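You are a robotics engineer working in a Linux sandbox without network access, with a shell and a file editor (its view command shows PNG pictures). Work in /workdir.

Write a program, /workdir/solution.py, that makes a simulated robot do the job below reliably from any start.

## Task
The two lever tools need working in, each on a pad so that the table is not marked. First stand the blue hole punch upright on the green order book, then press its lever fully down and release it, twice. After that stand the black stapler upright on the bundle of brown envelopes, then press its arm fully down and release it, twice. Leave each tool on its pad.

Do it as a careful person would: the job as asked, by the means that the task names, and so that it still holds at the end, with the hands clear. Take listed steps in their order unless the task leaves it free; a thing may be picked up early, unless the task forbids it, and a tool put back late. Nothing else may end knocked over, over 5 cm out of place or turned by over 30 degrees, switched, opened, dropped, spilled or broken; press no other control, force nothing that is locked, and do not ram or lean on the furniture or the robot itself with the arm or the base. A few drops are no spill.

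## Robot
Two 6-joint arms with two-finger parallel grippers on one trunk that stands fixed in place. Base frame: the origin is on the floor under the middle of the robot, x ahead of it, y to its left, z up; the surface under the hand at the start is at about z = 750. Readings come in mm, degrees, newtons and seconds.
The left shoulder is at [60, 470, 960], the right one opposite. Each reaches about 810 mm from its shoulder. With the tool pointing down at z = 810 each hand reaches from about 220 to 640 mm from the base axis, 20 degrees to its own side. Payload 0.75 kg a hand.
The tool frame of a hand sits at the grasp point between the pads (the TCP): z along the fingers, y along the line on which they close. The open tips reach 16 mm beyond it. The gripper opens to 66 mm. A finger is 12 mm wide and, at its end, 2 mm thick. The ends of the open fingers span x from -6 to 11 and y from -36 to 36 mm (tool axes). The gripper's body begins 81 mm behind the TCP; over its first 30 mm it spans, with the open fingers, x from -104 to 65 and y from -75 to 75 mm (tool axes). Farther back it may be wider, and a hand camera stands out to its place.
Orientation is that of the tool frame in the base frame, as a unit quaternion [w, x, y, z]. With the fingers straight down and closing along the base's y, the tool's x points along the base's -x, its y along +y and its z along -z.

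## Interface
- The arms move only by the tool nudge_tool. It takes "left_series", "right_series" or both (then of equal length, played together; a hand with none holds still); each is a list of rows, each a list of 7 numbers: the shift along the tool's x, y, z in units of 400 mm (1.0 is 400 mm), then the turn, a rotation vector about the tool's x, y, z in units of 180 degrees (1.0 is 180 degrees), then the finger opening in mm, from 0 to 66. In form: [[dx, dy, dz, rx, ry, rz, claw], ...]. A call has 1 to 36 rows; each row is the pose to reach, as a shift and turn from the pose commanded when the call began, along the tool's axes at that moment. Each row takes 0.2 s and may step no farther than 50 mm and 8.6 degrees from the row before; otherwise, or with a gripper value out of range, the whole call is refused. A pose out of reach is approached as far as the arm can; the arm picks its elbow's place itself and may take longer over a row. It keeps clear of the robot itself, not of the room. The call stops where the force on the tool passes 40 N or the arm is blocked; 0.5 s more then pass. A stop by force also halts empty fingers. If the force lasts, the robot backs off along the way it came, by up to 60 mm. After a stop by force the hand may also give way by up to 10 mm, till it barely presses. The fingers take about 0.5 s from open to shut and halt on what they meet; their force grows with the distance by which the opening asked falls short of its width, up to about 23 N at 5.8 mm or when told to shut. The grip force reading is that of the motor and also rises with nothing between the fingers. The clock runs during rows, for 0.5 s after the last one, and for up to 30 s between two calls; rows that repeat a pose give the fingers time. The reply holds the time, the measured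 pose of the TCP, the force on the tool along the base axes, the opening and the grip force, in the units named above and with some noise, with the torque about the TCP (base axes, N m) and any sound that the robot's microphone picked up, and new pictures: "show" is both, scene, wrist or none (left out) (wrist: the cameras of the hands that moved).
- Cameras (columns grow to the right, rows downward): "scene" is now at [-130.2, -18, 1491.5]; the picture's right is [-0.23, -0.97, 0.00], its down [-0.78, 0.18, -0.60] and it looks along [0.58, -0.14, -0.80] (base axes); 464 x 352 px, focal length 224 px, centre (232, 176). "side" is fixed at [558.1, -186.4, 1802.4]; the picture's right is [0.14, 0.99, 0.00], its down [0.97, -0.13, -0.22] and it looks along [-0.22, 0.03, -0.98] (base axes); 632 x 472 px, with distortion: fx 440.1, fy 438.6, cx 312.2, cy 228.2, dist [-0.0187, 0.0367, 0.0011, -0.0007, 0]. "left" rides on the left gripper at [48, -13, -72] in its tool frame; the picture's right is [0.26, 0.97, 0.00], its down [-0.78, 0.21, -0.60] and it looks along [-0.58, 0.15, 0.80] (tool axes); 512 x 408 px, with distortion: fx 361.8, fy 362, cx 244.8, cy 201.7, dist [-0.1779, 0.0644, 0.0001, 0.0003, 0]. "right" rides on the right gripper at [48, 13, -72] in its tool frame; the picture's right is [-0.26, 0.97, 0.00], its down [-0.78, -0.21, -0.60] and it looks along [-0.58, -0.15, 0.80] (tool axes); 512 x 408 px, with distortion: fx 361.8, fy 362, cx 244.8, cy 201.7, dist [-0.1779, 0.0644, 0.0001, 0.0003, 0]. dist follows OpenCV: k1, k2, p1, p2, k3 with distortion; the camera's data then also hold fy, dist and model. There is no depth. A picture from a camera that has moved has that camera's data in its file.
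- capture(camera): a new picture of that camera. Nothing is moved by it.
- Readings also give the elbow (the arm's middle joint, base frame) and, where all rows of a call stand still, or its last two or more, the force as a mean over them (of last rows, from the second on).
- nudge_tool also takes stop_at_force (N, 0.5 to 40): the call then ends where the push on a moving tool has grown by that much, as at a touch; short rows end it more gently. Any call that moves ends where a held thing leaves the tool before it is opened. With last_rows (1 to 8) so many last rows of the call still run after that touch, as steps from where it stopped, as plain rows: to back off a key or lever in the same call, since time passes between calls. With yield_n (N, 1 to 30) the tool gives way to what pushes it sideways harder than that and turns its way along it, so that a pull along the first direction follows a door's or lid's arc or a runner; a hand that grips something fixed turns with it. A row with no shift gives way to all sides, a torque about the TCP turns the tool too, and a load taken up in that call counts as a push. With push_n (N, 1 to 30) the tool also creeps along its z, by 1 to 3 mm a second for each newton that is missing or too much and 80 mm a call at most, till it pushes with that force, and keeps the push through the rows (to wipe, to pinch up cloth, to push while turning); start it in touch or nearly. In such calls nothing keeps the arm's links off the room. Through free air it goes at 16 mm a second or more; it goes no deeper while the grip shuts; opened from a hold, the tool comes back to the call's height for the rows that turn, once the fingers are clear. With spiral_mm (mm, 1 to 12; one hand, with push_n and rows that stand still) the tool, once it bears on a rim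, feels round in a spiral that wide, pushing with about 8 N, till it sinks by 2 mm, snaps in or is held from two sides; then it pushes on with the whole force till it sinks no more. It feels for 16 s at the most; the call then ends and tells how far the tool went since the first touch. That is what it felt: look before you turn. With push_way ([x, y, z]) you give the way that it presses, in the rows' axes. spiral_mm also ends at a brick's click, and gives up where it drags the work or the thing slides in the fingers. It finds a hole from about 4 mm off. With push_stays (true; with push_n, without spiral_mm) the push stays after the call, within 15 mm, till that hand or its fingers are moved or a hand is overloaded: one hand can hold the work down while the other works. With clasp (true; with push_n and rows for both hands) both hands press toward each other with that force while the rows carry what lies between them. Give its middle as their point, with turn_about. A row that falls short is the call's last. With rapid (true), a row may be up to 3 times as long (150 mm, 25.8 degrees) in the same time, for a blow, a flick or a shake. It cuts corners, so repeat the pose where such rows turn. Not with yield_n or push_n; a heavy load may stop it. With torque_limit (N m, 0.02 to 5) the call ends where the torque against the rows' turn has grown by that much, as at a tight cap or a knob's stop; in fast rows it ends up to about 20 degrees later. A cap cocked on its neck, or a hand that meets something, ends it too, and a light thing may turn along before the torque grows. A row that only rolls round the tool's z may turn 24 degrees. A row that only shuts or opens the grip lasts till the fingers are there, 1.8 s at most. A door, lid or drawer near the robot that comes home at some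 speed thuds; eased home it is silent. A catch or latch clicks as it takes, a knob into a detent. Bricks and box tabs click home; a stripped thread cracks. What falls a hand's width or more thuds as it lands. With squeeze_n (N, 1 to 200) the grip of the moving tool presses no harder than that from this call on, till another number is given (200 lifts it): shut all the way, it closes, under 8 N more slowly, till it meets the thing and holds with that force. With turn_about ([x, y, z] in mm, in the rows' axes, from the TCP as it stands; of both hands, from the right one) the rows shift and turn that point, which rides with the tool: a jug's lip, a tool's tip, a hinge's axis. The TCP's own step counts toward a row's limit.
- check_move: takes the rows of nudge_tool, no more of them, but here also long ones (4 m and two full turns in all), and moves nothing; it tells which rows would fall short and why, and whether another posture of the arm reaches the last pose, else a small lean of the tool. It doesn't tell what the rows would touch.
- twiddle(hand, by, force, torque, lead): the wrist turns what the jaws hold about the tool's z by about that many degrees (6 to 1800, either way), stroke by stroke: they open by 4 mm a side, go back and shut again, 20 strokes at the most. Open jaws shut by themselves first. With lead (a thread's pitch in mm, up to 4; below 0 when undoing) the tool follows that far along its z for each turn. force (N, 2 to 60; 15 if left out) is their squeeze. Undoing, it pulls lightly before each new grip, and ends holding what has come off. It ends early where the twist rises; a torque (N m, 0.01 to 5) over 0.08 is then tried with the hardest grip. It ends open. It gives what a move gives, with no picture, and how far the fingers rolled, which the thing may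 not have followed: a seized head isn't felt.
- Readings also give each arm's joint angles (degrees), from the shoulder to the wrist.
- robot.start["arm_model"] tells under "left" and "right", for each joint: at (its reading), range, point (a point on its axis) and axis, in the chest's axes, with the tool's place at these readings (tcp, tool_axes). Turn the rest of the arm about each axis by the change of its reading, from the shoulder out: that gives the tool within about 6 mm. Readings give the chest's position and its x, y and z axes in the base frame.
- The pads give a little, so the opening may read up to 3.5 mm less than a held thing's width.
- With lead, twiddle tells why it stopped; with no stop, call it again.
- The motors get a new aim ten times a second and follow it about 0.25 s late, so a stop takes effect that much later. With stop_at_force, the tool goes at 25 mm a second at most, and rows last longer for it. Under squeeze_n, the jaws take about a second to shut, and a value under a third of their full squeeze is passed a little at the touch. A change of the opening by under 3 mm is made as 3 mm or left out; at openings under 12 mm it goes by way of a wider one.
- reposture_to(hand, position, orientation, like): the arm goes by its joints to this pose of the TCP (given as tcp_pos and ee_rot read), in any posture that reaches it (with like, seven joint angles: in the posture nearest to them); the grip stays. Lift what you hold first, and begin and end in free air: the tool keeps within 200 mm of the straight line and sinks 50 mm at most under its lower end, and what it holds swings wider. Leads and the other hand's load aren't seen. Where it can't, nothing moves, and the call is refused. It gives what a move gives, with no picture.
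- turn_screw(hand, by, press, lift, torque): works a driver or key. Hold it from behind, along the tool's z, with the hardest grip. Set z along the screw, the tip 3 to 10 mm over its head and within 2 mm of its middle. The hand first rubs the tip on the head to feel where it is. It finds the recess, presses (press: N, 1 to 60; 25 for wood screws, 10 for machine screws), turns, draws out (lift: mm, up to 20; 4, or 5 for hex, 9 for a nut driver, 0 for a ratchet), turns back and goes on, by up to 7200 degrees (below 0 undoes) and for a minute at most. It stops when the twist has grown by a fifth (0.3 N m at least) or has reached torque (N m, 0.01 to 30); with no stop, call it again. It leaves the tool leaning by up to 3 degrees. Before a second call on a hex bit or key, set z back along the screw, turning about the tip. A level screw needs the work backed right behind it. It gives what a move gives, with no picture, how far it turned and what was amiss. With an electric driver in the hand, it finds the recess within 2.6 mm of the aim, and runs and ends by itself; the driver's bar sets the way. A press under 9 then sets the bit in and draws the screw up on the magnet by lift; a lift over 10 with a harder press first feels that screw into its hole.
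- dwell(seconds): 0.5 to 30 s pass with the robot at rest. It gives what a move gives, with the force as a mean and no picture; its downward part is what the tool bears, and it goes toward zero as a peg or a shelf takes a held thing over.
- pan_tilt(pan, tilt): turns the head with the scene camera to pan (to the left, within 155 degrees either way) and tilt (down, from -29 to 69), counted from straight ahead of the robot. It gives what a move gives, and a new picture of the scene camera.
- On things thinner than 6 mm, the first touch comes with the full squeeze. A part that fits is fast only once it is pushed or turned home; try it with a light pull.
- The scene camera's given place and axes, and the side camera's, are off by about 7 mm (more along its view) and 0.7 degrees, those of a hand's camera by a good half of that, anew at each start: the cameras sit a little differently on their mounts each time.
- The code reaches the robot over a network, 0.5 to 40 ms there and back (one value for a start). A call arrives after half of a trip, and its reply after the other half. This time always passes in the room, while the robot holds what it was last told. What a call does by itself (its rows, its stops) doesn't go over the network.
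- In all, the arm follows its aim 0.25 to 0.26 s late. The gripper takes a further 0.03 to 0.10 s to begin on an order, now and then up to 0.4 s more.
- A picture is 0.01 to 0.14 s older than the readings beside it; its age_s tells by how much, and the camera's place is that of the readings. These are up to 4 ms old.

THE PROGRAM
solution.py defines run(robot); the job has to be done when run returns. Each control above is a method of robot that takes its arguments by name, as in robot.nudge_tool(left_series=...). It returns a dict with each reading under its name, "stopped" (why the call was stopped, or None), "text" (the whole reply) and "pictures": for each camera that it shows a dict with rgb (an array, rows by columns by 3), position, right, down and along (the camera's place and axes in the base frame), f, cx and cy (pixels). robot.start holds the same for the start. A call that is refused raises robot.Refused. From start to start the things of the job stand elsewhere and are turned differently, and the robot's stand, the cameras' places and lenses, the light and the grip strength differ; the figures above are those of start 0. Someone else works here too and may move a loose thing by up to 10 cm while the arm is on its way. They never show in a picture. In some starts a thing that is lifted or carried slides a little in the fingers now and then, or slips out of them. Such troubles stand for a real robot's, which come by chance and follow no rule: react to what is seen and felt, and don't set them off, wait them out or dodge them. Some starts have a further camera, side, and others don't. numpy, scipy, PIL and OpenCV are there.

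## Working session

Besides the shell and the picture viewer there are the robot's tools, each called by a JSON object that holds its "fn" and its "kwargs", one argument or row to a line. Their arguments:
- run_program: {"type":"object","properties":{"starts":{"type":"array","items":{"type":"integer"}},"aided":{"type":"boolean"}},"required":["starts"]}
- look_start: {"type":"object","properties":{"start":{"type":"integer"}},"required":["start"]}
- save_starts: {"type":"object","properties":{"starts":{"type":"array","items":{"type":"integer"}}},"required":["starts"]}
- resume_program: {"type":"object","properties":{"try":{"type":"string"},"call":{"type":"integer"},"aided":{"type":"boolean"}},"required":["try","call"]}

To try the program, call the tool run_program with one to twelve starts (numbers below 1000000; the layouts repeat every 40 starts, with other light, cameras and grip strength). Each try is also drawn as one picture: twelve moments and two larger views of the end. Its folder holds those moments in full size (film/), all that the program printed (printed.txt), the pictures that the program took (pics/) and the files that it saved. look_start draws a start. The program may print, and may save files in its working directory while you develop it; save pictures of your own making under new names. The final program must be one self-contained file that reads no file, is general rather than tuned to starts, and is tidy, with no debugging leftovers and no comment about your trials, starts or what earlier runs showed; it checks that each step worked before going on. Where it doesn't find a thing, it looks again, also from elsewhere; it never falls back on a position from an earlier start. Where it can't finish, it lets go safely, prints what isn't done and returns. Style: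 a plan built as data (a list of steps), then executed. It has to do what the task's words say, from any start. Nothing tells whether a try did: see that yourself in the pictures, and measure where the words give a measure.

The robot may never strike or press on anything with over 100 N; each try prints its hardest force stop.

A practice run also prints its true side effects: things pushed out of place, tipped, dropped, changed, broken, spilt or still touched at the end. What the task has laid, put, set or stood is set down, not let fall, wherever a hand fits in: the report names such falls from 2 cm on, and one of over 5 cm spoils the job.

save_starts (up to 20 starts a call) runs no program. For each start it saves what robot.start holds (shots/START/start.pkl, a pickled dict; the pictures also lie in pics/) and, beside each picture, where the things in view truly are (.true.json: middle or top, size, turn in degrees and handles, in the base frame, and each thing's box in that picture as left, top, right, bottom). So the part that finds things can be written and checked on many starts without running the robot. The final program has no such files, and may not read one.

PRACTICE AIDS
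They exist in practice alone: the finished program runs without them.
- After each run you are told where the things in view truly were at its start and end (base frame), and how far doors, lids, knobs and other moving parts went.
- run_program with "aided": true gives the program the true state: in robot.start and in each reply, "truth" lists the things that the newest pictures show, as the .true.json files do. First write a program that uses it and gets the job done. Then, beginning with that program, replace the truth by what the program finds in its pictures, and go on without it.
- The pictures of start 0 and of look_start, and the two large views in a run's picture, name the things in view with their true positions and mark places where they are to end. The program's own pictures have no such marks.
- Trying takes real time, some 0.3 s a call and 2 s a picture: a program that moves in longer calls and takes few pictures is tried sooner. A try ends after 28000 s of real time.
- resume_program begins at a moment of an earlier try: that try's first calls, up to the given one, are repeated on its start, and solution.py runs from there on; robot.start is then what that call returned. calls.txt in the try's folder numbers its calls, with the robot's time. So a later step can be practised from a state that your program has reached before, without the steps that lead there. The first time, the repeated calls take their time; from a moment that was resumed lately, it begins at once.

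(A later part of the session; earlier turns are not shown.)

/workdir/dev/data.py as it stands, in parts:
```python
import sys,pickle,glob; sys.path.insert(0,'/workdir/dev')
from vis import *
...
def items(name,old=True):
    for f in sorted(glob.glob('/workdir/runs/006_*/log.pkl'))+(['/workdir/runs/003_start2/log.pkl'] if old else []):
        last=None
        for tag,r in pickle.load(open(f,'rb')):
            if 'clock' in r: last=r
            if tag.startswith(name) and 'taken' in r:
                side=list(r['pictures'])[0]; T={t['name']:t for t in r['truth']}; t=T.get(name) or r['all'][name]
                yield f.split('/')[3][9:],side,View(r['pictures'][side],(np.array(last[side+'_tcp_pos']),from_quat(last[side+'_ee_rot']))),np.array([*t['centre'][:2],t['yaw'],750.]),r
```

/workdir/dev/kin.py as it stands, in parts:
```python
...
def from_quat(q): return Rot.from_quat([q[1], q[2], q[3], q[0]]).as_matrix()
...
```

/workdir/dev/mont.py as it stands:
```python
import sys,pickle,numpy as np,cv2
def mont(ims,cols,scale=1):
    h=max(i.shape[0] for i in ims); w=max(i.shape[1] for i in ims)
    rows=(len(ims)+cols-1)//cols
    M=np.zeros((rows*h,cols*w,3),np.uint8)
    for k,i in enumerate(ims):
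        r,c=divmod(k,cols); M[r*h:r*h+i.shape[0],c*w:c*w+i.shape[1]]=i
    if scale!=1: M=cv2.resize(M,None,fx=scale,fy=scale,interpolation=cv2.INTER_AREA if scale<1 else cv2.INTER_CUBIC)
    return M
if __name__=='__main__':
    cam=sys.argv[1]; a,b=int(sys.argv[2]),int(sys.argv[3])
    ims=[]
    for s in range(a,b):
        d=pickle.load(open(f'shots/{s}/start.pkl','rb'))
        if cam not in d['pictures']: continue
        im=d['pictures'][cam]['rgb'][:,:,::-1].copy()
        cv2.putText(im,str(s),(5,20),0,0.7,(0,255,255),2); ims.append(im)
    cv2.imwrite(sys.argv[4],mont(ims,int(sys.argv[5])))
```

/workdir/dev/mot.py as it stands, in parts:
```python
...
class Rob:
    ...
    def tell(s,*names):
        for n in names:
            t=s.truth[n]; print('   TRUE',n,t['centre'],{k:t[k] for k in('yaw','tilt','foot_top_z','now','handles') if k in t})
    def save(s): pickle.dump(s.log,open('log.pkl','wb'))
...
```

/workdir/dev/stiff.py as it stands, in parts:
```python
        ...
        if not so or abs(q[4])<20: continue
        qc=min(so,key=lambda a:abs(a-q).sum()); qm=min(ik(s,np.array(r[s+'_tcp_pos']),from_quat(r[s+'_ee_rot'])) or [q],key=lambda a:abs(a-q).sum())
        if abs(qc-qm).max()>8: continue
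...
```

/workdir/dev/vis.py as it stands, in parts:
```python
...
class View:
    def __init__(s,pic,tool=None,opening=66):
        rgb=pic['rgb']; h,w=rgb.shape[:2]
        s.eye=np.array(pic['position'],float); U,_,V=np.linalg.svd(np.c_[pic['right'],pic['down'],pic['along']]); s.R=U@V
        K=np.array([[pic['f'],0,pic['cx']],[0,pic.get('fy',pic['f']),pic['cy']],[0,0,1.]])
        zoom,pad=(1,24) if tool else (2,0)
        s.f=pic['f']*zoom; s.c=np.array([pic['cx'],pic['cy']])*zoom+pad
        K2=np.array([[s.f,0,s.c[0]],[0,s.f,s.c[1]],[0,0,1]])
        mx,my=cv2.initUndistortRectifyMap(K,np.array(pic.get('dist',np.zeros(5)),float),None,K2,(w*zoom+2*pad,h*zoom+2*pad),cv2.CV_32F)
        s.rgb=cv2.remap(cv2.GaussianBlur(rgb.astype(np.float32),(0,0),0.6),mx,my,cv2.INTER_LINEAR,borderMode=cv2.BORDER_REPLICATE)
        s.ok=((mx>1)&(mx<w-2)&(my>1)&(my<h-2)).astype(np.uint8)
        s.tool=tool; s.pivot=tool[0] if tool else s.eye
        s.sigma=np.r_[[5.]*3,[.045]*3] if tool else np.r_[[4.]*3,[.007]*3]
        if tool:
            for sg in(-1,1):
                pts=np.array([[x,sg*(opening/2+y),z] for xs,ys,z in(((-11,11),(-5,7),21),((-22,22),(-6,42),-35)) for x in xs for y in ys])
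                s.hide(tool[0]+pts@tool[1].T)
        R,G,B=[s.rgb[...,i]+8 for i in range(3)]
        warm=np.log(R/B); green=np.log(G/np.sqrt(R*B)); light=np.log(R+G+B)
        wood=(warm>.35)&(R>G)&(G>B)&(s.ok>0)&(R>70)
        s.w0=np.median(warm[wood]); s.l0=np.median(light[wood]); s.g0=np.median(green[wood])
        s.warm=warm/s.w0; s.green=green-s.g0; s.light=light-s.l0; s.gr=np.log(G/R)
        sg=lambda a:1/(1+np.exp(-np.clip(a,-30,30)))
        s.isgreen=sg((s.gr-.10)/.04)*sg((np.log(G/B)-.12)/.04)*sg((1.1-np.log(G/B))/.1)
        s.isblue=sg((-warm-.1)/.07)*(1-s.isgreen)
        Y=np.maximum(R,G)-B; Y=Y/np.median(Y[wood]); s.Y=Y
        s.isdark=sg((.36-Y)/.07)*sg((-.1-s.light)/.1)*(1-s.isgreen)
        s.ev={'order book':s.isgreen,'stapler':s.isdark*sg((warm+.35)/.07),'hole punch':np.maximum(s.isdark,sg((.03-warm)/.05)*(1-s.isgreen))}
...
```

```bash
mkdir -p /workdir/src; cd /workdir/src; cat > a_geo.py <<'E'
"""Stand the hole punch and the stapler on their pads and work each lever twice.

Lengths are in mm and angles in degrees, in the robot's base frame, unless a name says otherwise.
The pose of a thing is the array [x, y, yaw, z of its underside].
"""
import itertools
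import math
from dataclasses import dataclass

import cv2
import numpy as np
from scipy.spatial.transform import Rotation

TABLE_Z = 750.0
UP = np.array([0.0, 0.0, 1.0])
SIDES = ("left", "right")


class Setback(Exception):
    """A step did not work; the message says what was seen or felt."""


# ---------------------------------------------------------------- geometry

def unit(v):
    return np.asarray(v, float) / np.linalg.norm(v)


def wrap(angle, period=360):
    return (angle + period / 2) % period - period / 2


def from_rotvec(v):
    return Rotation.from_rotvec(v).as_matrix()


def to_rotvec(R):
    return Rotation.from_matrix(R).as_rotvec()


def about(axis, degrees):
    """Rotation matrices about the x (0), y (1) or z (2) axis, for one angle or an array of them."""
    a = np.radians(degrees)
    i, j = (axis + 1) % 3, (axis + 2) % 3
    R = np.zeros(np.shape(a) + (3, 3))
    R[..., axis, axis] = 1
    R[..., i, i] = R[..., j, j] = np.cos(a)
    R[..., j, i] = np.sin(a)
    R[..., i, j] = -np.sin(a)
    return R


def aimed(heading, pitch, roll):
    """Tool orientation whose fingers point along a heading, so many degrees below level."""
    return about(2, heading) @ about(1, 90 + np.asarray(pitch)) @ about(2, roll)


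def origin(pose):
    return np.array([pose[0], pose[1], pose[3]])


def placed(points, pose):
    return np.asarray(points, float) @ about(2, pose[2]).T + origin(pose)


def lattice(xs, ys, zs):
    return np.array(list(itertools.product(xs, ys, zs)), float)


def ramp(value, zero, one):
    return np.clip((value - zero) / (one - zero), 0, 1)

E
cat > b_things.py <<'E'

# ---------------------------------------------------------------- the things

def slab(x0, x1, y0, y1, z0, z1, radius, bevel):
    """Corners of a box with rounded uprights and a bevelled top."""
    centres = [(x1 - radius, y1 - radius), (x0 + radius, y1 - radius),
               (x0 + radius, y0 + radius), (x1 - radius, y0 + radius)]
    return np.array([[x + r * math.cos(a), y + r * math.sin(a), z]
                     for r, z in ((radius, z0), (radius, z1 - bevel), (radius - bevel, z1))
                     for k, (x, y) in enumerate(centres)
                     for a in np.radians(90 * k + np.arange(0, 91, 30))])


def punch_shape():
    ribs = [lattice((-half, half), (y,), (top - thick, top)) for half, y, top, thick in
            ((54, 31, 39, 3), (54, 16, 51, 7), (54, -4, 61.5, 8), (54, -24, 68, 8), (53.5, -44, 73, 8),
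             (28, -48, 73, 8))]
    lever = [np.vstack(ribs[k:k + n]) for k, n in ((0, 2), (1, 2), (2, 2), (3, 3))]
    return [slab(-57.5, 57.5, -52.5, 52.5, 1, 15.5, 7, 2), slab(-52.5, 52.5, 0, 45, 15.5, 37, 4, 2)] + lever


def stapler_shape():
    sections = ((-68, 11.5, 45, 53), (-56, 16, 43.5, 57), (-35, 17, 41.5, 58), (0, 17, 37.5, 55.5),
                (35, 17, 34, 49), (66, 17, 30.5, 41), (71.5, 12, 30, 37))
    arm = [[x, sign * y, z] for x, half, low, top in sections for sign in (-1, 1) for y, z in
           ((half - 2, low), (half, low + 3), (half, max(low + 3, top - 6.5)), (0.7 * half, top))]
    return [slab(-75, 75, -19, 19, 1, 7.5, 12, 3), slab(43, 66.5, -15, 15, 7.5, 32, 3, 0), np.array(arm)]


@dataclass(frozen=True, eq=False)
class Thing:
    name: str
    size: tuple             # along its own x, y and z
    parts: list             # convex point sets that make up its outline
    symmetry: int           # the turn after which it looks the same


def pad(name, size):
    return Thing(name, size, [lattice((-size[0] / 2, size[0] / 2), (-size[1] / 2, size[1] / 2), size[2:])], 180)


BOOK = pad("order book", (155, 210, 13))
ENVELOPES = pad("bundle of envelopes", (222, 112, 14))
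PUNCH = Thing("hole punch", (115, 105, 73), punch_shape(), 360)
STAPLER = Thing("stapler", (150, 38, 58), stapler_shape(), 360)
THINGS = (BOOK, ENVELOPES, PUNCH, STAPLER)

E
cat > c_vision.py <<'E'

# ---------------------------------------------------------------- seeing

def sample(image, uv):
    """The image's values at an array of points."""
    grid = uv.astype(np.float32, copy=False).reshape(-1, uv.shape[-2], 2)
    return cv2.remap(image, grid, None, cv2.INTER_LINEAR).reshape(uv.shape[:-1] + image.shape[2:])


class View:
    """A picture without distortion, with a map for each thing of how much the pixels look like it."""

    def __init__(self, picture, hand=None, opening=66):
        self.eye = np.array(picture["position"], float)
        u, _, vt = np.linalg.svd(np.c_[picture["right"], picture["down"], picture["along"]])
        self.axes = u @ vt
        self.pivot = hand[0] if hand else self.eye
        self.doubt = np.repeat([5.0, 0.045] if hand else [4.0, 0.007], 3)    # of its place: mm, radians
        self.undistort(picture, *((1, 24) if hand else (2, 0)))
        if hand:
            for sign in (-1, 1):
                finger = np.vstack([lattice((-11, 11), sign * (opening / 2 + np.array([-5, 7])), (21,)),
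                                    lattice((-22, 22), sign * (opening / 2 + np.array([-6, 42])), (-35,))])
                self.hide(hand[0] + finger @ hand[1].T)
        self.classify()

    def undistort(self, picture, zoom, border):
        rgb = picture["rgb"]
        rows, columns = rgb.shape[:2]
        self.f = picture["f"] * zoom
        self.centre = np.array([picture["cx"], picture["cy"]]) * zoom + border
        lens = np.array([[picture["f"], 0, picture["cx"]],
                         [0, picture.get("fy", picture["f"]), picture["cy"]], [0, 0, 1.0]])
        ideal = np.array([[self.f, 0, self.centre[0]], [0, self.f, self.centre[1]], [0, 0, 1]])
        u, v = cv2.initUndistortRectifyMap(lens, np.array(picture.get("dist", np.zeros(5)), float), None, ideal,
                                           (columns * zoom + 2 * border, rows * zoom + 2 * border), cv2.CV_32F)
        self.rgb = cv2.remap(cv2.GaussianBlur(rgb.astype(np.float32), (0, 0), 0.6), u, v, cv2.INTER_LINEAR,
                             borderMode=cv2.BORDER_REPLICATE)
        self.clear = ((u > 1) & (u < columns - 2) & (v > 1) & (v < rows - 2)).astype(np.uint8)

    def classify(self):
        """Colours are judged against the wood of the table, which takes out exposure and colour cast."""
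        r, g, b = np.moveaxis(self.rgb + 8, 2, 0)
        warm, light, yellow = np.log(r / b), np.log(r + g + b), np.maximum(r, g) - b
        wood = (warm > 0.35) & (r > g) & (g > b) & (r > 70) & (self.clear > 0)
        if wood.sum() < 500:
            wood = self.clear > 0
        wood &= warm >= np.percentile(warm[wood], 30)
        warm = warm / max(float(np.median(warm[wood])), 0.35)
        yellow = yellow / max(float(np.median(yellow[wood])), 20)
        light = light - float(np.median(light[wood]))
        green = ramp(np.log(g / r), 0.03, 0.17) * ramp(np.log(g / b), 0.05, 0.19) * ramp(np.log(g / b), 1.25, 0.95)
        grey = ramp(warm, 0.55, 0.15)
        dull = ramp(yellow, 0.5, 0.12)
        glare = cv2.morphologyEx(ramp(light, -0.3, 0.0), cv2.MORPH_OPEN, np.ones((15, 15), np.uint8))
        dark = (0.5 * dull + 0.5 * np.minimum(grey, ramp(yellow, 0.7, 0.4))) * (1 - glare) * (1 - green)
        self.blue = ramp(warm, 0.05, -0.25) * (1 - green)
        self.table = ramp(warm, 0.3, 0.5) * ramp(yellow, 0.15, 0.3) * (1 - green)
        self.evidence = {
            BOOK: green,
            ENVELOPES: ramp(warm, 0.98, 0.62) * ramp(warm, 0.2, 0.35) * ramp(light, -0.9, -0.5) * (1 - green),
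            PUNCH: np.maximum(dark, ramp(warm, 0.15, 0.0) * (1 - green)),
            STAPLER: dark * ramp(warm, -0.55, -0.3)}

    def hide(self, points):
        hull = cv2.convexHull(np.clip(self.project(points), -5e3, 5e3).astype(np.int32))
        cv2.fillConvexPoly(self.clear, hull, 0)

    def project(self, points, error=None):
        """Pixels of points; error is the shift and turn by which the camera is off its reported place."""
        if error is not None:
            points = (points - self.pivot - error[:3]) @ from_rotvec(error[3:]) + self.pivot
        seen = (points - self.eye) @ self.axes
        return seen[..., :2] / np.maximum(seen[..., 2:], 5) * self.f + self.centre


def outline(view, thing, pose, error=None, gap=4):
    """Points of the thing that lie on its outline in the view, and the outward normals there."""
    hulls = []
    for part in thing.parts:
        uv = view.project(placed(part, pose), error)
        order = cv2.convexHull(uv.astype(np.float32), returnPoints=False)[:, 0]
        edge = np.roll(uv[order], -1, 0) - uv[order]
        length = np.linalg.norm(edge, axis=1) + 1e-9
        hulls.append((part[order], uv[order], length, np.c_[edge[:, 1], -edge[:, 0]] / length[:, None]))
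    points, normals = [], []
    for k, (corners, uv, length, normal) in enumerate(hulls):
        way = np.r_[0, np.cumsum(length)]
        at = np.arange(gap / 2, way[-1], max(gap, way[-1] / 400))
        i = np.searchsorted(way, at) - 1
        j = (i + 1) % len(corners)
        share = ((at - way[i]) / length[i])[:, None]
        outside = uv[i] * (1 - share) + uv[j] * share + 2.5 * normal[i]
        free = np.ones(len(at), bool)
        for _, other, _, other_normal in hulls[:k] + hulls[k + 1:]:
            free &= (outside @ other_normal.T - (other * other_normal).sum(1)).max(1) > 0
        points.append((corners[i] * (1 - share) + corners[j] * share)[free])
        normals.append(normal[i][free])
    return np.vstack(points), np.vstack(normals)


def find_edges(view, thing, uv, normals, reach, band=4):
    """For each outline point: how far out the thing's edge lies, how distinct it is, and whether it is in view."""
    steps = np.arange(-reach - band, reach + band + 1)
    lines = uv[:, None] + normals[:, None] * steps[None, :, None]
    n = 2 * reach + 1
    total = np.c_[np.zeros(len(uv)), np.cumsum(sample(view.evidence[thing], lines), 1)]
    drop = (total[:, band:band + n] - total[:, :n] - total[:, 2 * band + 1:] + total[:, band + 1:band + 1 + n]) / band
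    colour = sample(view.rgb, lines)
    sharp = (np.linalg.norm(colour[:, band + 1:band + 1 + n] - colour[:, band - 1:band - 1 + n], axis=2)
             / (colour[:, band:band + n].sum(2) / 6 + 60))
    sharp /= sharp.max(1, keepdims=True) + 0.1
    clear = sample(view.clear, lines)[:, band:band + n] > 0
    score = np.maximum(drop, 0) * (0.15 + sharp) * np.exp(-0.5 * (steps[band:band + n] / (0.8 * reach)) ** 2) * clear
    row, best = np.arange(len(uv)), np.clip(score.argmax(1), 1, n - 2)
    before, peak, after = (score[row, best + k] for k in (-1, 0, 1))
    offset = best - reach + np.clip(0.5 * (before - after) / np.minimum(before - 2 * peak + after, -1e-6), -1, 1)
    seen = clear[:, reach]
    return offset, np.clip(drop[row, best], 0, 1) * (seen & clear[row, best - 1] & clear[row, best + 1]), seen


@dataclass
class Sighting:
    pose: np.ndarray
    match: float            # how well the outline lies on distinct edges, 0 to 1
    seen: float             # the share of the outline that is in view
    error: np.ndarray       # of the camera's place


def fit(view, thing, pose):
    """Pull the thing's outline onto the edges in the view, correcting the camera's place along with it."""
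    z, prior = pose[3], np.r_[pose[:3], np.zeros(6)]
    stiffness = 1 / np.r_[200, 200, 60, view.doubt] ** 2
    state = prior.copy()
    for reach in (16, 12, 8, 6, 4, 4):
        points, normals = outline(view, thing, np.r_[state[:3], z], state[3:])

        def pixels(s):
            return view.project(placed(points, np.r_[s[:3], z]), s[3:])

        uv = pixels(state)
        offset, weight, seen = find_edges(view, thing, uv, normals, reach)
        slope = np.stack([((pixels(state + nudge) - uv) * normals).sum(1) / nudge.sum()
                          for nudge in np.diag([0.1] * 6 + [1e-3] * 3)], 1)
        scale, miss = reach / 4, offset
        for leniency in (3, 1, 1, 1, 1):
            w = weight / (1 + (miss / (scale * leniency)) ** 2) / (2 * scale) ** 2
            change = np.linalg.solve(slope.T @ (slope * w[:, None]) + np.diag(stiffness),
                                     slope.T @ (w * offset) - stiffness * (state - prior))
            miss = offset - slope @ change
        state = state + change
    match = (weight * np.exp(-0.5 * (miss / 2) ** 2)).sum() / max(seen.sum(), 0.6 * len(seen))
    strain = ((state[3:] / view.doubt) ** 2).sum()
    return Sighting(np.r_[state[:2], wrap(state[2]), z], match - 0.005 * strain, seen.mean(), state[3:])


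def scan(view, thing, centre, radius, yaws):
    """For each yaw, the pose near the centre at which the outline has the most contrast, with that contrast."""
    scale = view.f / max(np.linalg.norm(centre - view.eye), 100)
    blurred = cv2.GaussianBlur(np.where(view.clear > 0, view.evidence[thing] - 0.5, 0).astype(np.float32),
                               (0, 0), 3 * scale)
    span = np.arange(-radius, radius + 1, 8)
    shifts = lattice(span, span, (0,))
    found = []
    for yaw in yaws:
        pose = np.array([centre[0], centre[1], yaw, centre[2]])
        points, normals = outline(view, thing, pose, gap=12 * scale)
        uv = view.project(placed(points, pose) + shifts[:, None])
        contrast = (sample(blurred, uv - 6 * scale * normals) - sample(blurred, uv + 6 * scale * normals)).mean(1)
        pose[:2] += shifts[contrast.argmax(), :2]
        found.append((contrast.max(), pose))
    return found


def search(view, thing, centres, radius, yaws=None, tries=6):
    """Sightings of the thing around the given places, the best first."""
    if yaws is None:
        yaws = np.arange(0, thing.symmetry, 12)
    found = [hit for centre in centres for hit in scan(view, thing, centre, radius, yaws)]
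    starts = []
    for _, pose in sorted(found, key=lambda hit: -hit[0]):
        if len(starts) < tries and all(math.dist(pose[:2], other[:2]) > 40
                                       or abs(wrap(pose[2] - other[2], thing.symmetry)) > 30 for other in starts):
            starts.append(pose)
    return sorted((fit(view, thing, pose) for pose in starts), key=lambda sighting: -sighting.match)

E
cat a_geo.py b_things.py c_vision.py > ../dev/core.py
cd ../dev; cat > tv.py <<'E'
import sys,pickle,glob,time,json; sys.path.insert(0,'/workdir/dev')
from core import *
from mont import mont
from kin import from_quat
np.set_printoptions(suppress=True,linewidth=200,precision=1)
BY={t.name:t for t in THINGS}
def tpose(t): return np.array([*t['centre'][:2],t['yaw'],t['foot_top_z'][0] if 'foot_top_z' in t else 750.])
def surveys():
    for f in sorted(glob.glob('/workdir/runs/006_*/log.pkl')):
        L=dict(pickle.load(open(f,'rb'))); T={t['name']:t for t in L['top']['truth']}; T.update({t['name']:t for t in L['survey']['truth']})
        yield f.split('/')[3][9:],View(L['survey']['pictures']['scene']),T
def items(name,old=True):
    for f in sorted(glob.glob('/workdir/runs/006_*/log.pkl'))+(['/workdir/runs/003_start2/log.pkl'] if old else []):
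        last=None
        for tag,r in pickle.load(open(f,'rb')):
            if 'clock' in r: last=r
            if tag.startswith(name) and 'taken' in r:
                side=list(r['pictures'])[0]; T={t['name']:t for t in r['truth']}; t=T.get(name) or r['all'][name]
                v=View(r['pictures'][side],(np.array(last[side+'_tcp_pos']),from_quat(last[side+'_ee_rot']))); v.hand=True
                yield f.split('/')[3][9:],side,v,np.array([*t['centre'][:2],t['yaw'],750.])
def draw(v,items,k=2,crop=200,img=None,text=None):
    src=(255*(v.rgb[...,::-1]/255)**.75) if img is None else np.repeat(img[...,None]*255,3,2)
    im=cv2.resize((src*(.6+.4*v.clear[...,None])).astype(np.uint8),None,fx=k,fy=k,interpolation=cv2.INTER_CUBIC); U=[]
    for thing,pose,d in items:
        X,n=outline(v,thing,pose,d); uv=(v.project(placed(X,pose),d)+.5)*k-.5; U.append(uv)
        for u in np.clip(uv,-1e4,1e4): cv2.circle(im,(int(round(u[0])),int(round(u[1]))),1,(255,0,255),-1)
    if crop:
        U=np.clip(np.vstack(U),0,im.shape[1::-1]); c=(U.min(0)+U.max(0))/2; h=int((U.max(0)-U.min(0)).max()/2+25); im=cv2.getRectSubPix(im,(2*h,2*h),(float(c[0]),float(c[1])))
        im=cv2.resize(im,(crop,crop),interpolation=cv2.INTER_AREA)
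    im=im[::-1,::-1].copy() if v.doubt[3]>.02 else im
    if text: cv2.putText(im,text,(3,14),0,.45,(0,255,255),1)
    return im
def err(s,pose,th): return np.r_[s.pose[:2]-pose[:2],wrap(s.pose[2]-pose[2],th.symmetry)]
if __name__=='__main__':
    C=lattice((300,520,740),(-440,-220,0,220,440),(750,))
    for s,v,T in surveys():
        out=''
        for th in THINGS:
            t0=time.time(); S=search(v,th,C,112); pose=tpose(T[th.name])
            far=[x.match for x in S if math.dist(x.pose[:2],S[0].pose[:2])>50]; oth=[x.match for x in S if math.dist(x.pose[:2],S[0].pose[:2])<50 and abs(wrap(x.pose[2]-S[0].pose[2],th.symmetry))>30]
            out+=f" | {str(err(S[0],pose,th).round()):17s} {S[0].match:.2f} o{max(oth+[0]):.2f} f{max(far+[0]):.2f}"
        print(s,out,f'{time.time()-t0:.1f}')
E
python tv.py
```

```text
40  | [-1. -2.  0.]     0.85 o0.38 f0.00 | [-11.  -1.   0.]  0.56 o0.00 f0.44 | [ 10. -12.  -2.]  0.74 o0.48 f0.38 | [ 3. -2.  0.]     0.67 o0.52 f0.43 1.0
41  | [-7. -2.  0.]     0.82 o0.37 f0.15 | [-11.  -7.  -0.]  0.49 o0.00 f0.43 | [ 0. -4.  3.]     0.63 o0.58 f0.37 | [288. 231. 112.]  0.35 o0.31 f0.32 1.0
42  | [12.  6.  1.]     0.86 o0.41 f0.44 | [ 280. -253.  -79.] 0.43 o0.00 f0.42 | [19.  2. -3.]     0.77 o0.64 f0.46 | [18. 12.  1.]     0.76 o0.66 f0.52 1.0
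43  | [ 7. -8.  2.]     0.81 o0.38 f0.18 | [-0. -4.  0.]     0.52 o0.00 f0.45 | [10. -4. -1.]     0.73 o0.54 f0.45 | [10.  4.  0.]     0.57 o0.53 f0.43 1.0
44  | [12. 10.  0.]     0.91 o0.42 f0.43 | [ 2. 11. -1.]     0.66 o0.00 f0.35 | [ 7.  3. -1.]     0.78 o0.56 f0.47 | [15. 18. -0.]     0.69 o0.58 f0.48 1.0
45  | [ 7. -9.  1.]     0.86 o0.39 f0.40 | [10. -2. -0.]     0.40 o0.00 f0.37 | [ 15. -20.  -0.]  0.74 o0.55 f0.41 | [10. -8.  3.]     0.44 o0.44 f0.40 1.0
46  | [-4. 14.  0.]     0.87 o0.40 f0.33 | [-11.  12.   0.]  0.49 o0.00 f0.42 | [ 0.  7. -1.]     0.74 o0.57 f0.41 | [-5. 10.  2.]     0.64 o0.57 f0.45 1.0
47  | [10.  4. -0.]     0.81 o0.38 f0.37 | [ 7. -0.  1.]     0.61 o0.00 f0.42 | [16.  1.  1.]     0.68 o0.53 f0.41 | [ 10.  -1. 171.]  0.53 o0.52 f0.41 1.2
48  | [ 0. -5. -0.]     0.82 o0.38 f0.00 | [ 4. -3. -0.]     0.48 o0.00 f0.39 | [11. -3.  0.]     0.76 o0.44 f0.42 | [  7.  -2. 170.]  0.49 o0.48 f0.43 1.6
49  | [18.  5.  0.]     0.88 o0.39 f0.00 | [ 9.  8. -1.]     0.49 o0.00 f0.34 | [16.  2.  2.]     0.70 o0.35 f0.36 | [14. 14.  1.]     0.51 o0.44 f0.36 1.7
50  | [-3. -4. -1.]     0.78 o0.37 f0.37 | [ 5. -6.  0.]     0.58 o0.00 f0.41 | [  6. -11.  -2.]  0.71 o0.47 f0.38 | [13. -1.  0.]     0.64 o0.51 f0.42 1.5
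57  | [ 7. -1.  1.]     0.83 o0.41 f0.37 | [ -2. -11.  -0.]  0.60 o0.00 f0.47 | [ 7. -4.  2.]     0.80 o0.75 f0.00 | [ 577. -348.   55.] 0.43 o0.38 f0.43 1.6
```

```bash
cd /workdir/dev; cat > t4.py <<'E'
from tv import *
ims=[]
for s,v,T in surveys():
    if s not in sys.argv[1:]: continue
    for im in (v.rgb[...,::-1],v.evidence[ENVELOPES][...,None]*[255]*3 if 0 else np.repeat(v.evidence[ENVELOPES][...,None]*255,3,2),np.repeat(v.evidence[STAPLER][...,None]*255,3,2)):
        ims.append(im[120:520,130:770].astype(np.uint8))
cv2.imwrite('m1.png',mont(ims,3))
E
python t4.py 41 42 45 57
```

```text
(no output)
```

View /workdir/dev/m1.png

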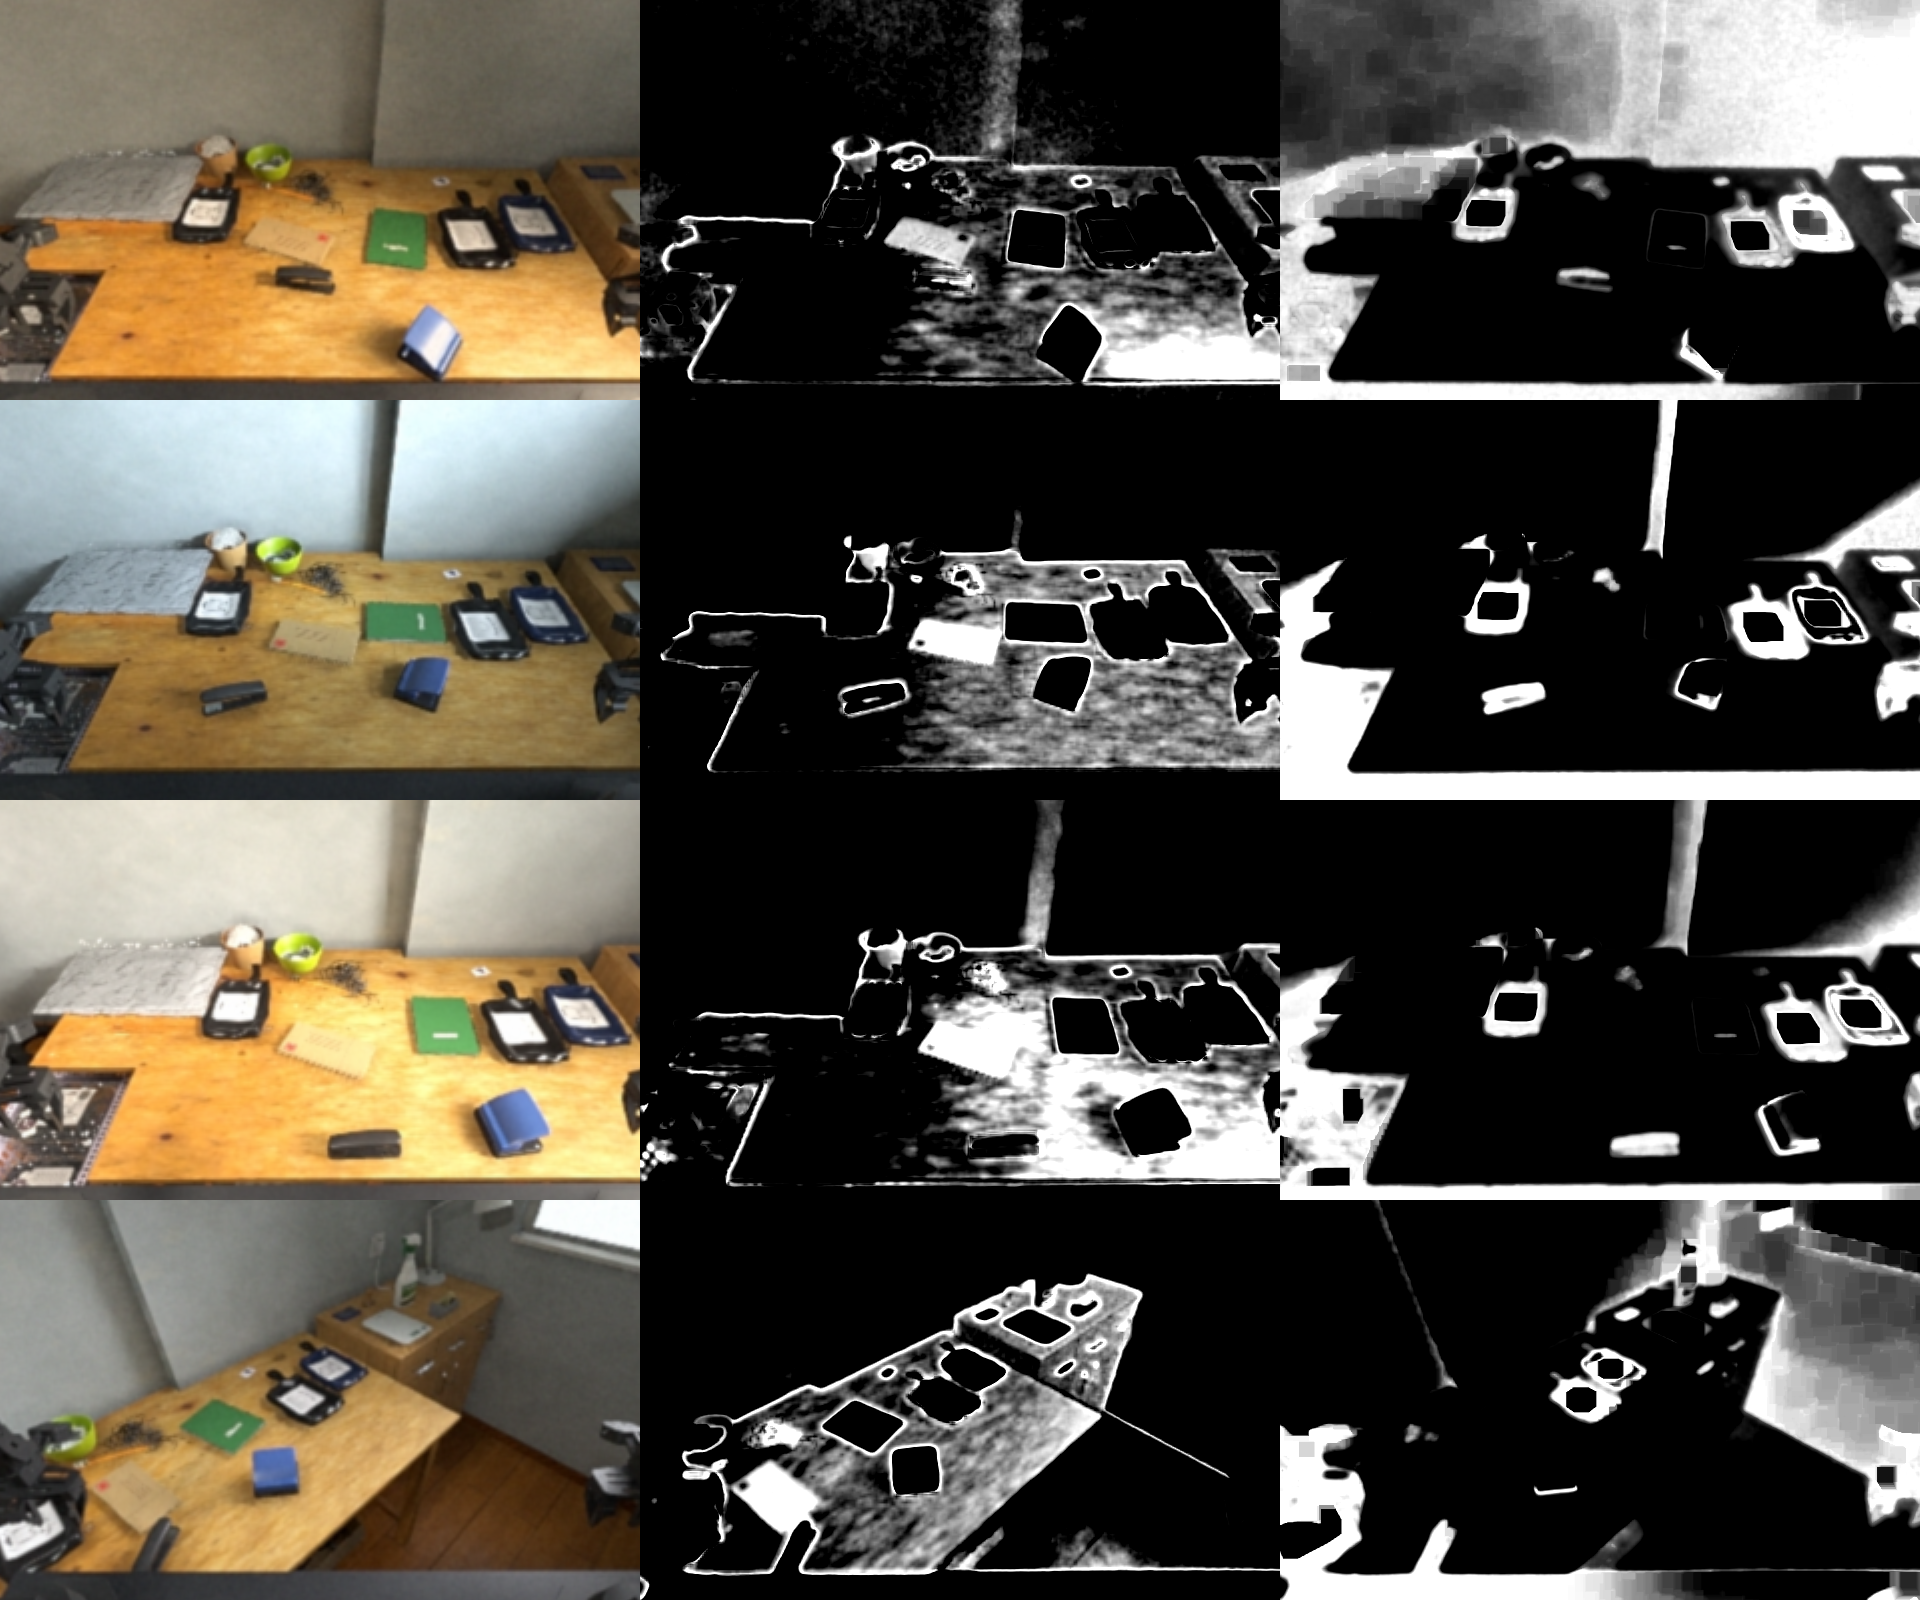

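```bash
cd /workdir/dev; cat > t5.py <<'E'
from tv import *
np.set_printoptions(precision=2)
def mask(v,th,s):
    m=np.zeros(v.clear.shape,np.uint8)
    for p in th.parts[-1:]: cv2.fillConvexPoly(m,cv2.convexHull(v.project(placed(p,s.pose),s.error).astype(np.int32)),1)
    return m
def stats(v,th,pose):
    s=search(v,th,[origin(pose)],24,[pose[2]],1)[0]; m=mask(v,th,s)
    r,g,b=np.moveaxis(v.rgb+8,2,0); warm=np.log(r/b); light=np.log(r+g+b); gr=np.log(g/np.sqrt(r*b))
    wood=(warm>.35)&(r>g)&(g>b)&(r>70)&(v.clear>0); w0=np.median(warm[wood]); l0=np.median(light[wood])
    ring=(cv2.dilate(m,np.ones((41,41)))>0)&~(cv2.dilate(m,np.ones((15,15)))>0)&wood; inn=(cv2.erode(m,np.ones((5,5)))>0)&(v.clear>0)
    neu=(warm<w0-.45)&(g<r*1.2)&(v.clear>=0)
    return f"w0 {w0:.2f} ring {np.percentile(warm[ring],[10,50,90])} in {np.percentile(warm[inn],[10,50,90])} neu {np.median(warm[neu]):.2f} L0 {np.exp(l0)/3:.0f} Lring {np.median(light[ring])-l0:.2f} Lin {np.percentile(light[inn],[10,50,90])-l0}"
for th in (ENVELOPES,STAPLER):
    for s,v,T in surveys(): print(th.name[:5],s,stats(v,th,tpose(T[th.name])))
    for s,side,v,pose in list(items(th.name,False))[::1 if th is ENVELOPES else 2]: print(th.name[:5],s,side[0],stats(v,th,pose))
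E
python t5.py
```

```text
bundl 40 w0 0.79 ring [0.69 0.86 1.03] in [0.49 0.51 0.53] neu -0.00 L0 138 Lring 0.15 Lin [0.19 0.24 0.3 ]
bundl 41 w0 0.98 ring [0.77 1.07 1.31] in [0.71 0.73 0.78] neu 0.18 L0 139 Lring 0.02 Lin [0.14 0.19 0.25]
bundl 42 w0 0.71 ring [0.64 0.75 0.9 ] in [0.39 0.41 0.44] neu -0.13 L0 116 Lring 0.14 Lin [0.24 0.31 0.34]
bundl 43 w0 0.89 ring [0.73 0.92 1.1 ] in [0.61 0.63 0.65] neu 0.10 L0 147 Lring 0.19 Lin [0.22 0.25 0.31]
bundl 44 w0 0.80 ring [0.74 0.92 1.05] in [0.5  0.52 0.55] neu -0.03 L0 95 Lring -0.05 Lin [0.11 0.19 0.24]
bundl 45 w0 0.84 ring [0.52 0.74 1.04] in [0.41 0.44 0.49] neu 0.08 L0 176 Lring 0.14 Lin [0.2  0.24 0.26]
bundl 46 w0 0.89 ring [0.8  0.91 1.07] in [0.56 0.58 0.61] neu 0.03 L0 115 Lring 0.16 Lin [0.2  0.26 0.34]
bundl 47 w0 0.87 ring [0.78 0.92 1.08] in [0.55 0.57 0.61] neu 0.04 L0 135 Lring 0.17 Lin [0.23 0.29 0.31]
bundl 48 w0 0.90 ring [0.82 0.92 1.05] in [0.6  0.61 0.64] neu 0.08 L0 127 Lring 0.15 Lin [0.23 0.26 0.29]
bundl 49 w0 0.94 ring [0.73 0.87 0.97] in [0.59 0.62 0.64] neu 0.12 L0 144 Lring 0.19 Lin [0.26 0.31 0.34]
bundl 50 w0 0.88 ring [0.8  0.94 1.11] in [0.56 0.58 0.62] neu 0.04 L0 118 Lring 0.11 Lin [0.16 0.22 0.25]
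bundl 57 w0 0.79 ring [0.65 0.84 1.1 ] in [0.5  0.52 0.55] neu 0.01 L0 105 Lring 0.25 Lin [0.38 0.44 0.47]
bundl 40 r w0 0.67 ring [0.63 0.73 1.01] in [0.41 0.43 0.45] neu -0.05 L0 182 Lring -0.06 Lin [-0.06  0.03  0.05]
bundl 41 l w0 0.99 ring [0.83 1.01 1.21] in [0.61 0.64 0.66] neu 0.14 L0 137 Lring 0.03 Lin [0.01 0.12 0.17]
bundl 42 l w0 0.66 ring [0.53 0.71 0.91] in [0.4  0.44 0.48] neu 0.02 L0 159 Lring -0.02 Lin [-0.01  0.14  0.18]
bundl 43 l w0 0.77 ring [0.65 0.77 0.98] in [0.51 0.53 0.56] neu 0.11 L0 156 Lring 0.04 Lin [0.06 0.1  0.14]
bundl 44 l w0 0.65 ring [0.59 0.78 0.88] in [0.37 0.42 0.47] neu -0.01 L0 135 Lring -0.11 Lin [0.   0.13 0.21]
bundl 45 r w0 0.71 ring [0.57 0.76 1.04] in [0.44 0.47 0.51] neu 0.08 L0 196 Lring -0.02 Lin [0.01 0.07 0.09]
bundl 46 l w0 0.70 ring [0.53 0.72 0.94] in [0.41 0.44 0.48] neu 0.04 L0 165 Lring -0.08 Lin [0.08 0.14 0.2 ]
bundl 47 l w0 0.91 ring [0.81 0.97 1.04] in [0.55 0.57 0.61] neu 0.09 L0 151 Lring 0.04 Lin [0.05 0.17 0.2 ]
bundl 48 l w0 0.82 ring [0.58 0.78 0.92] in [0.47 0.52 0.66] neu 0.11 L0 166 Lring -0.20 Lin [-0.14  0.09  0.15]
bundl 49 l w0 0.88 ring [0.65 0.85 0.96] in [0.58 0.6  0.63] neu 0.19 L0 171 Lring -0.04 Lin [0.07 0.14 0.19]
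bundl 50 l w0 0.78 ring [0.7  0.89 1.03] in [0.5  0.53 0.56] neu 0.06 L0 150 Lring -0.00 Lin [-0.02  0.12  0.14]
bundl 57 l w0 0.80 ring [0.71 0.97 1.13] in [0.48 0.51 0.53] neu 0.06 L0 162 Lring -0.01 Lin [0.13 0.21 0.24]
stapl 40 w0 0.79 ring [0.69 0.79 0.9 ] in [0.   0.03 0.34] neu -0.00 L0 138 Lring 0.02 Lin [-0.74 -0.64 -0.24]
stapl 41 w0 0.98 ring [0.72 1.   1.19] in [0.27 0.4  0.68] neu 0.18 L0 139 Lring 0.18 Lin [-0.84 -0.66 -0.55]
stapl 42 w0 0.71 ring [0.77 0.87 0.96] in [-0.11 -0.06  0.18] neu -0.13 L0 116 Lring -0.02 Lin [-0.62 -0.51 -0.37]
stapl 43 w0 0.89 ring [1.03 1.15 1.24] in [0.12 0.16 0.46] neu 0.10 L0 147 Lring -0.10 Lin [-0.91 -0.67 -0.37]
stapl 44 w0 0.80 ring [0.86 0.95 1.04] in [-0.04 -0.    0.2 ] neu -0.03 L0 95 Lring -0.18 Lin [-0.79 -0.69 -0.59]
stapl 45 w0 0.84 ring [0.55 0.72 0.95] in [0.14 0.17 0.53] neu 0.08 L0 176 Lring 0.13 Lin [-0.78 -0.63 -0.5 ]
stapl 46 w0 0.89 ring [0.76 0.87 0.97] in [0.05 0.09 0.4 ] neu 0.03 L0 115 Lring 0.03 Lin [-0.8  -0.65 -0.46]
stapl 47 w0 0.87 ring [0.83 0.98 1.1 ] in [0.06 0.08 0.29] neu 0.04 L0 135 Lring 0.06 Lin [-0.62 -0.5  -0.42]
stapl 48 w0 0.90 ring [0.98 1.1  1.19] in [0.11 0.15 0.4 ] neu 0.08 L0 127 Lring 0.01 Lin [-0.66 -0.57 -0.49]
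stapl 49 w0 0.94 ring [0.98 1.11 1.25] in [0.16 0.19 0.43] neu 0.12 L0 144 Lring -0.11 Lin [-0.89 -0.71 -0.62]
stapl 50 w0 0.88 ring [0.97 1.08 1.15] in [0.06 0.08 0.3 ] neu 0.04 L0 118 Lring -0.13 Lin [-0.76 -0.65 -0.5 ]
stapl 57 w0 0.79 ring [0.5  0.78 1.01] in [-0.05  0.02  0.37] neu 0.01 L0 105 Lring 0.27 Lin [-0.72 -0.47 -0.23]
stapl 40 r w0 0.78 ring [0.62 0.7  0.79] in [-0.08 -0.05 -0.02] neu -0.01 L0 158 Lring -0.10 Lin [-0.74 -0.58 -0.34]
stapl 41 l w0 0.94 ring [0.63 0.86 1.02] in [0.1  0.14 0.58] neu 0.14 L0 142 Lring 0.05 Lin [-1.23 -0.89 -0.69]
stapl 42 l w0 0.89 ring [0.75 0.89 0.99] in [-0.03 -0.01  0.02] neu 0.04 L0 140 Lring -0.18 Lin [-0.68 -0.52 -0.19]
stapl 43 l w0 0.92 ring [0.54 0.85 0.99] in [0.06 0.09 0.2 ] neu 0.12 L0 124 Lring 0.13 Lin [-1.26 -0.65 -0.11]
stapl 44 l w0 0.86 ring [0.69 0.83 0.92] in [-0.1  -0.05 -0.02] neu 0.01 L0 122 Lring -0.07 Lin [-0.76 -0.54 -0.43]
stapl 45 r w0 0.70 ring [0.52 0.68 0.88] in [0.11 0.14 0.32] neu 0.08 L0 193 Lring 0.00 Lin [-1.28 -0.79 -0.66]
stapl 46 l w0 0.84 ring [0.74 0.86 0.93] in [0.01 0.03 0.06] neu 0.04 L0 148 Lring -0.06 Lin [-0.95 -0.67 -0.55]
stapl 47 l w0 0.98 ring [0.87 0.99 1.11] in [0.04 0.07 0.34] neu 0.08 L0 137 Lring 0.03 Lin [-1.2  -0.59 -0.46]
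stapl 48 l w0 0.99 ring [0.74 0.97 1.14] in [0.06 0.09 0.17] neu 0.20 L0 143 Lring -0.03 Lin [-0.9  -0.6  -0.02]
stapl 49 l w0 1.13 ring [0.93 1.1  1.19] in [0.15 0.18 0.26] neu 0.22 L0 121 Lring 0.15 Lin [-0.99 -0.6  -0.4 ]
stapl 50 l w0 1.00 ring [0.53 0.61 0.78] in [0.02 0.04 0.25] neu 0.22 L0 136 Lring 0.15 Lin [-1.14 -0.65 -0.02]
stapl 57 l w0 0.82 ring [0.72 0.91 1.04] in [0.01 0.03 0.09] neu 0.07 L0 161 Lring -0.08 Lin [-1.2  -0.74 -0.47]
```

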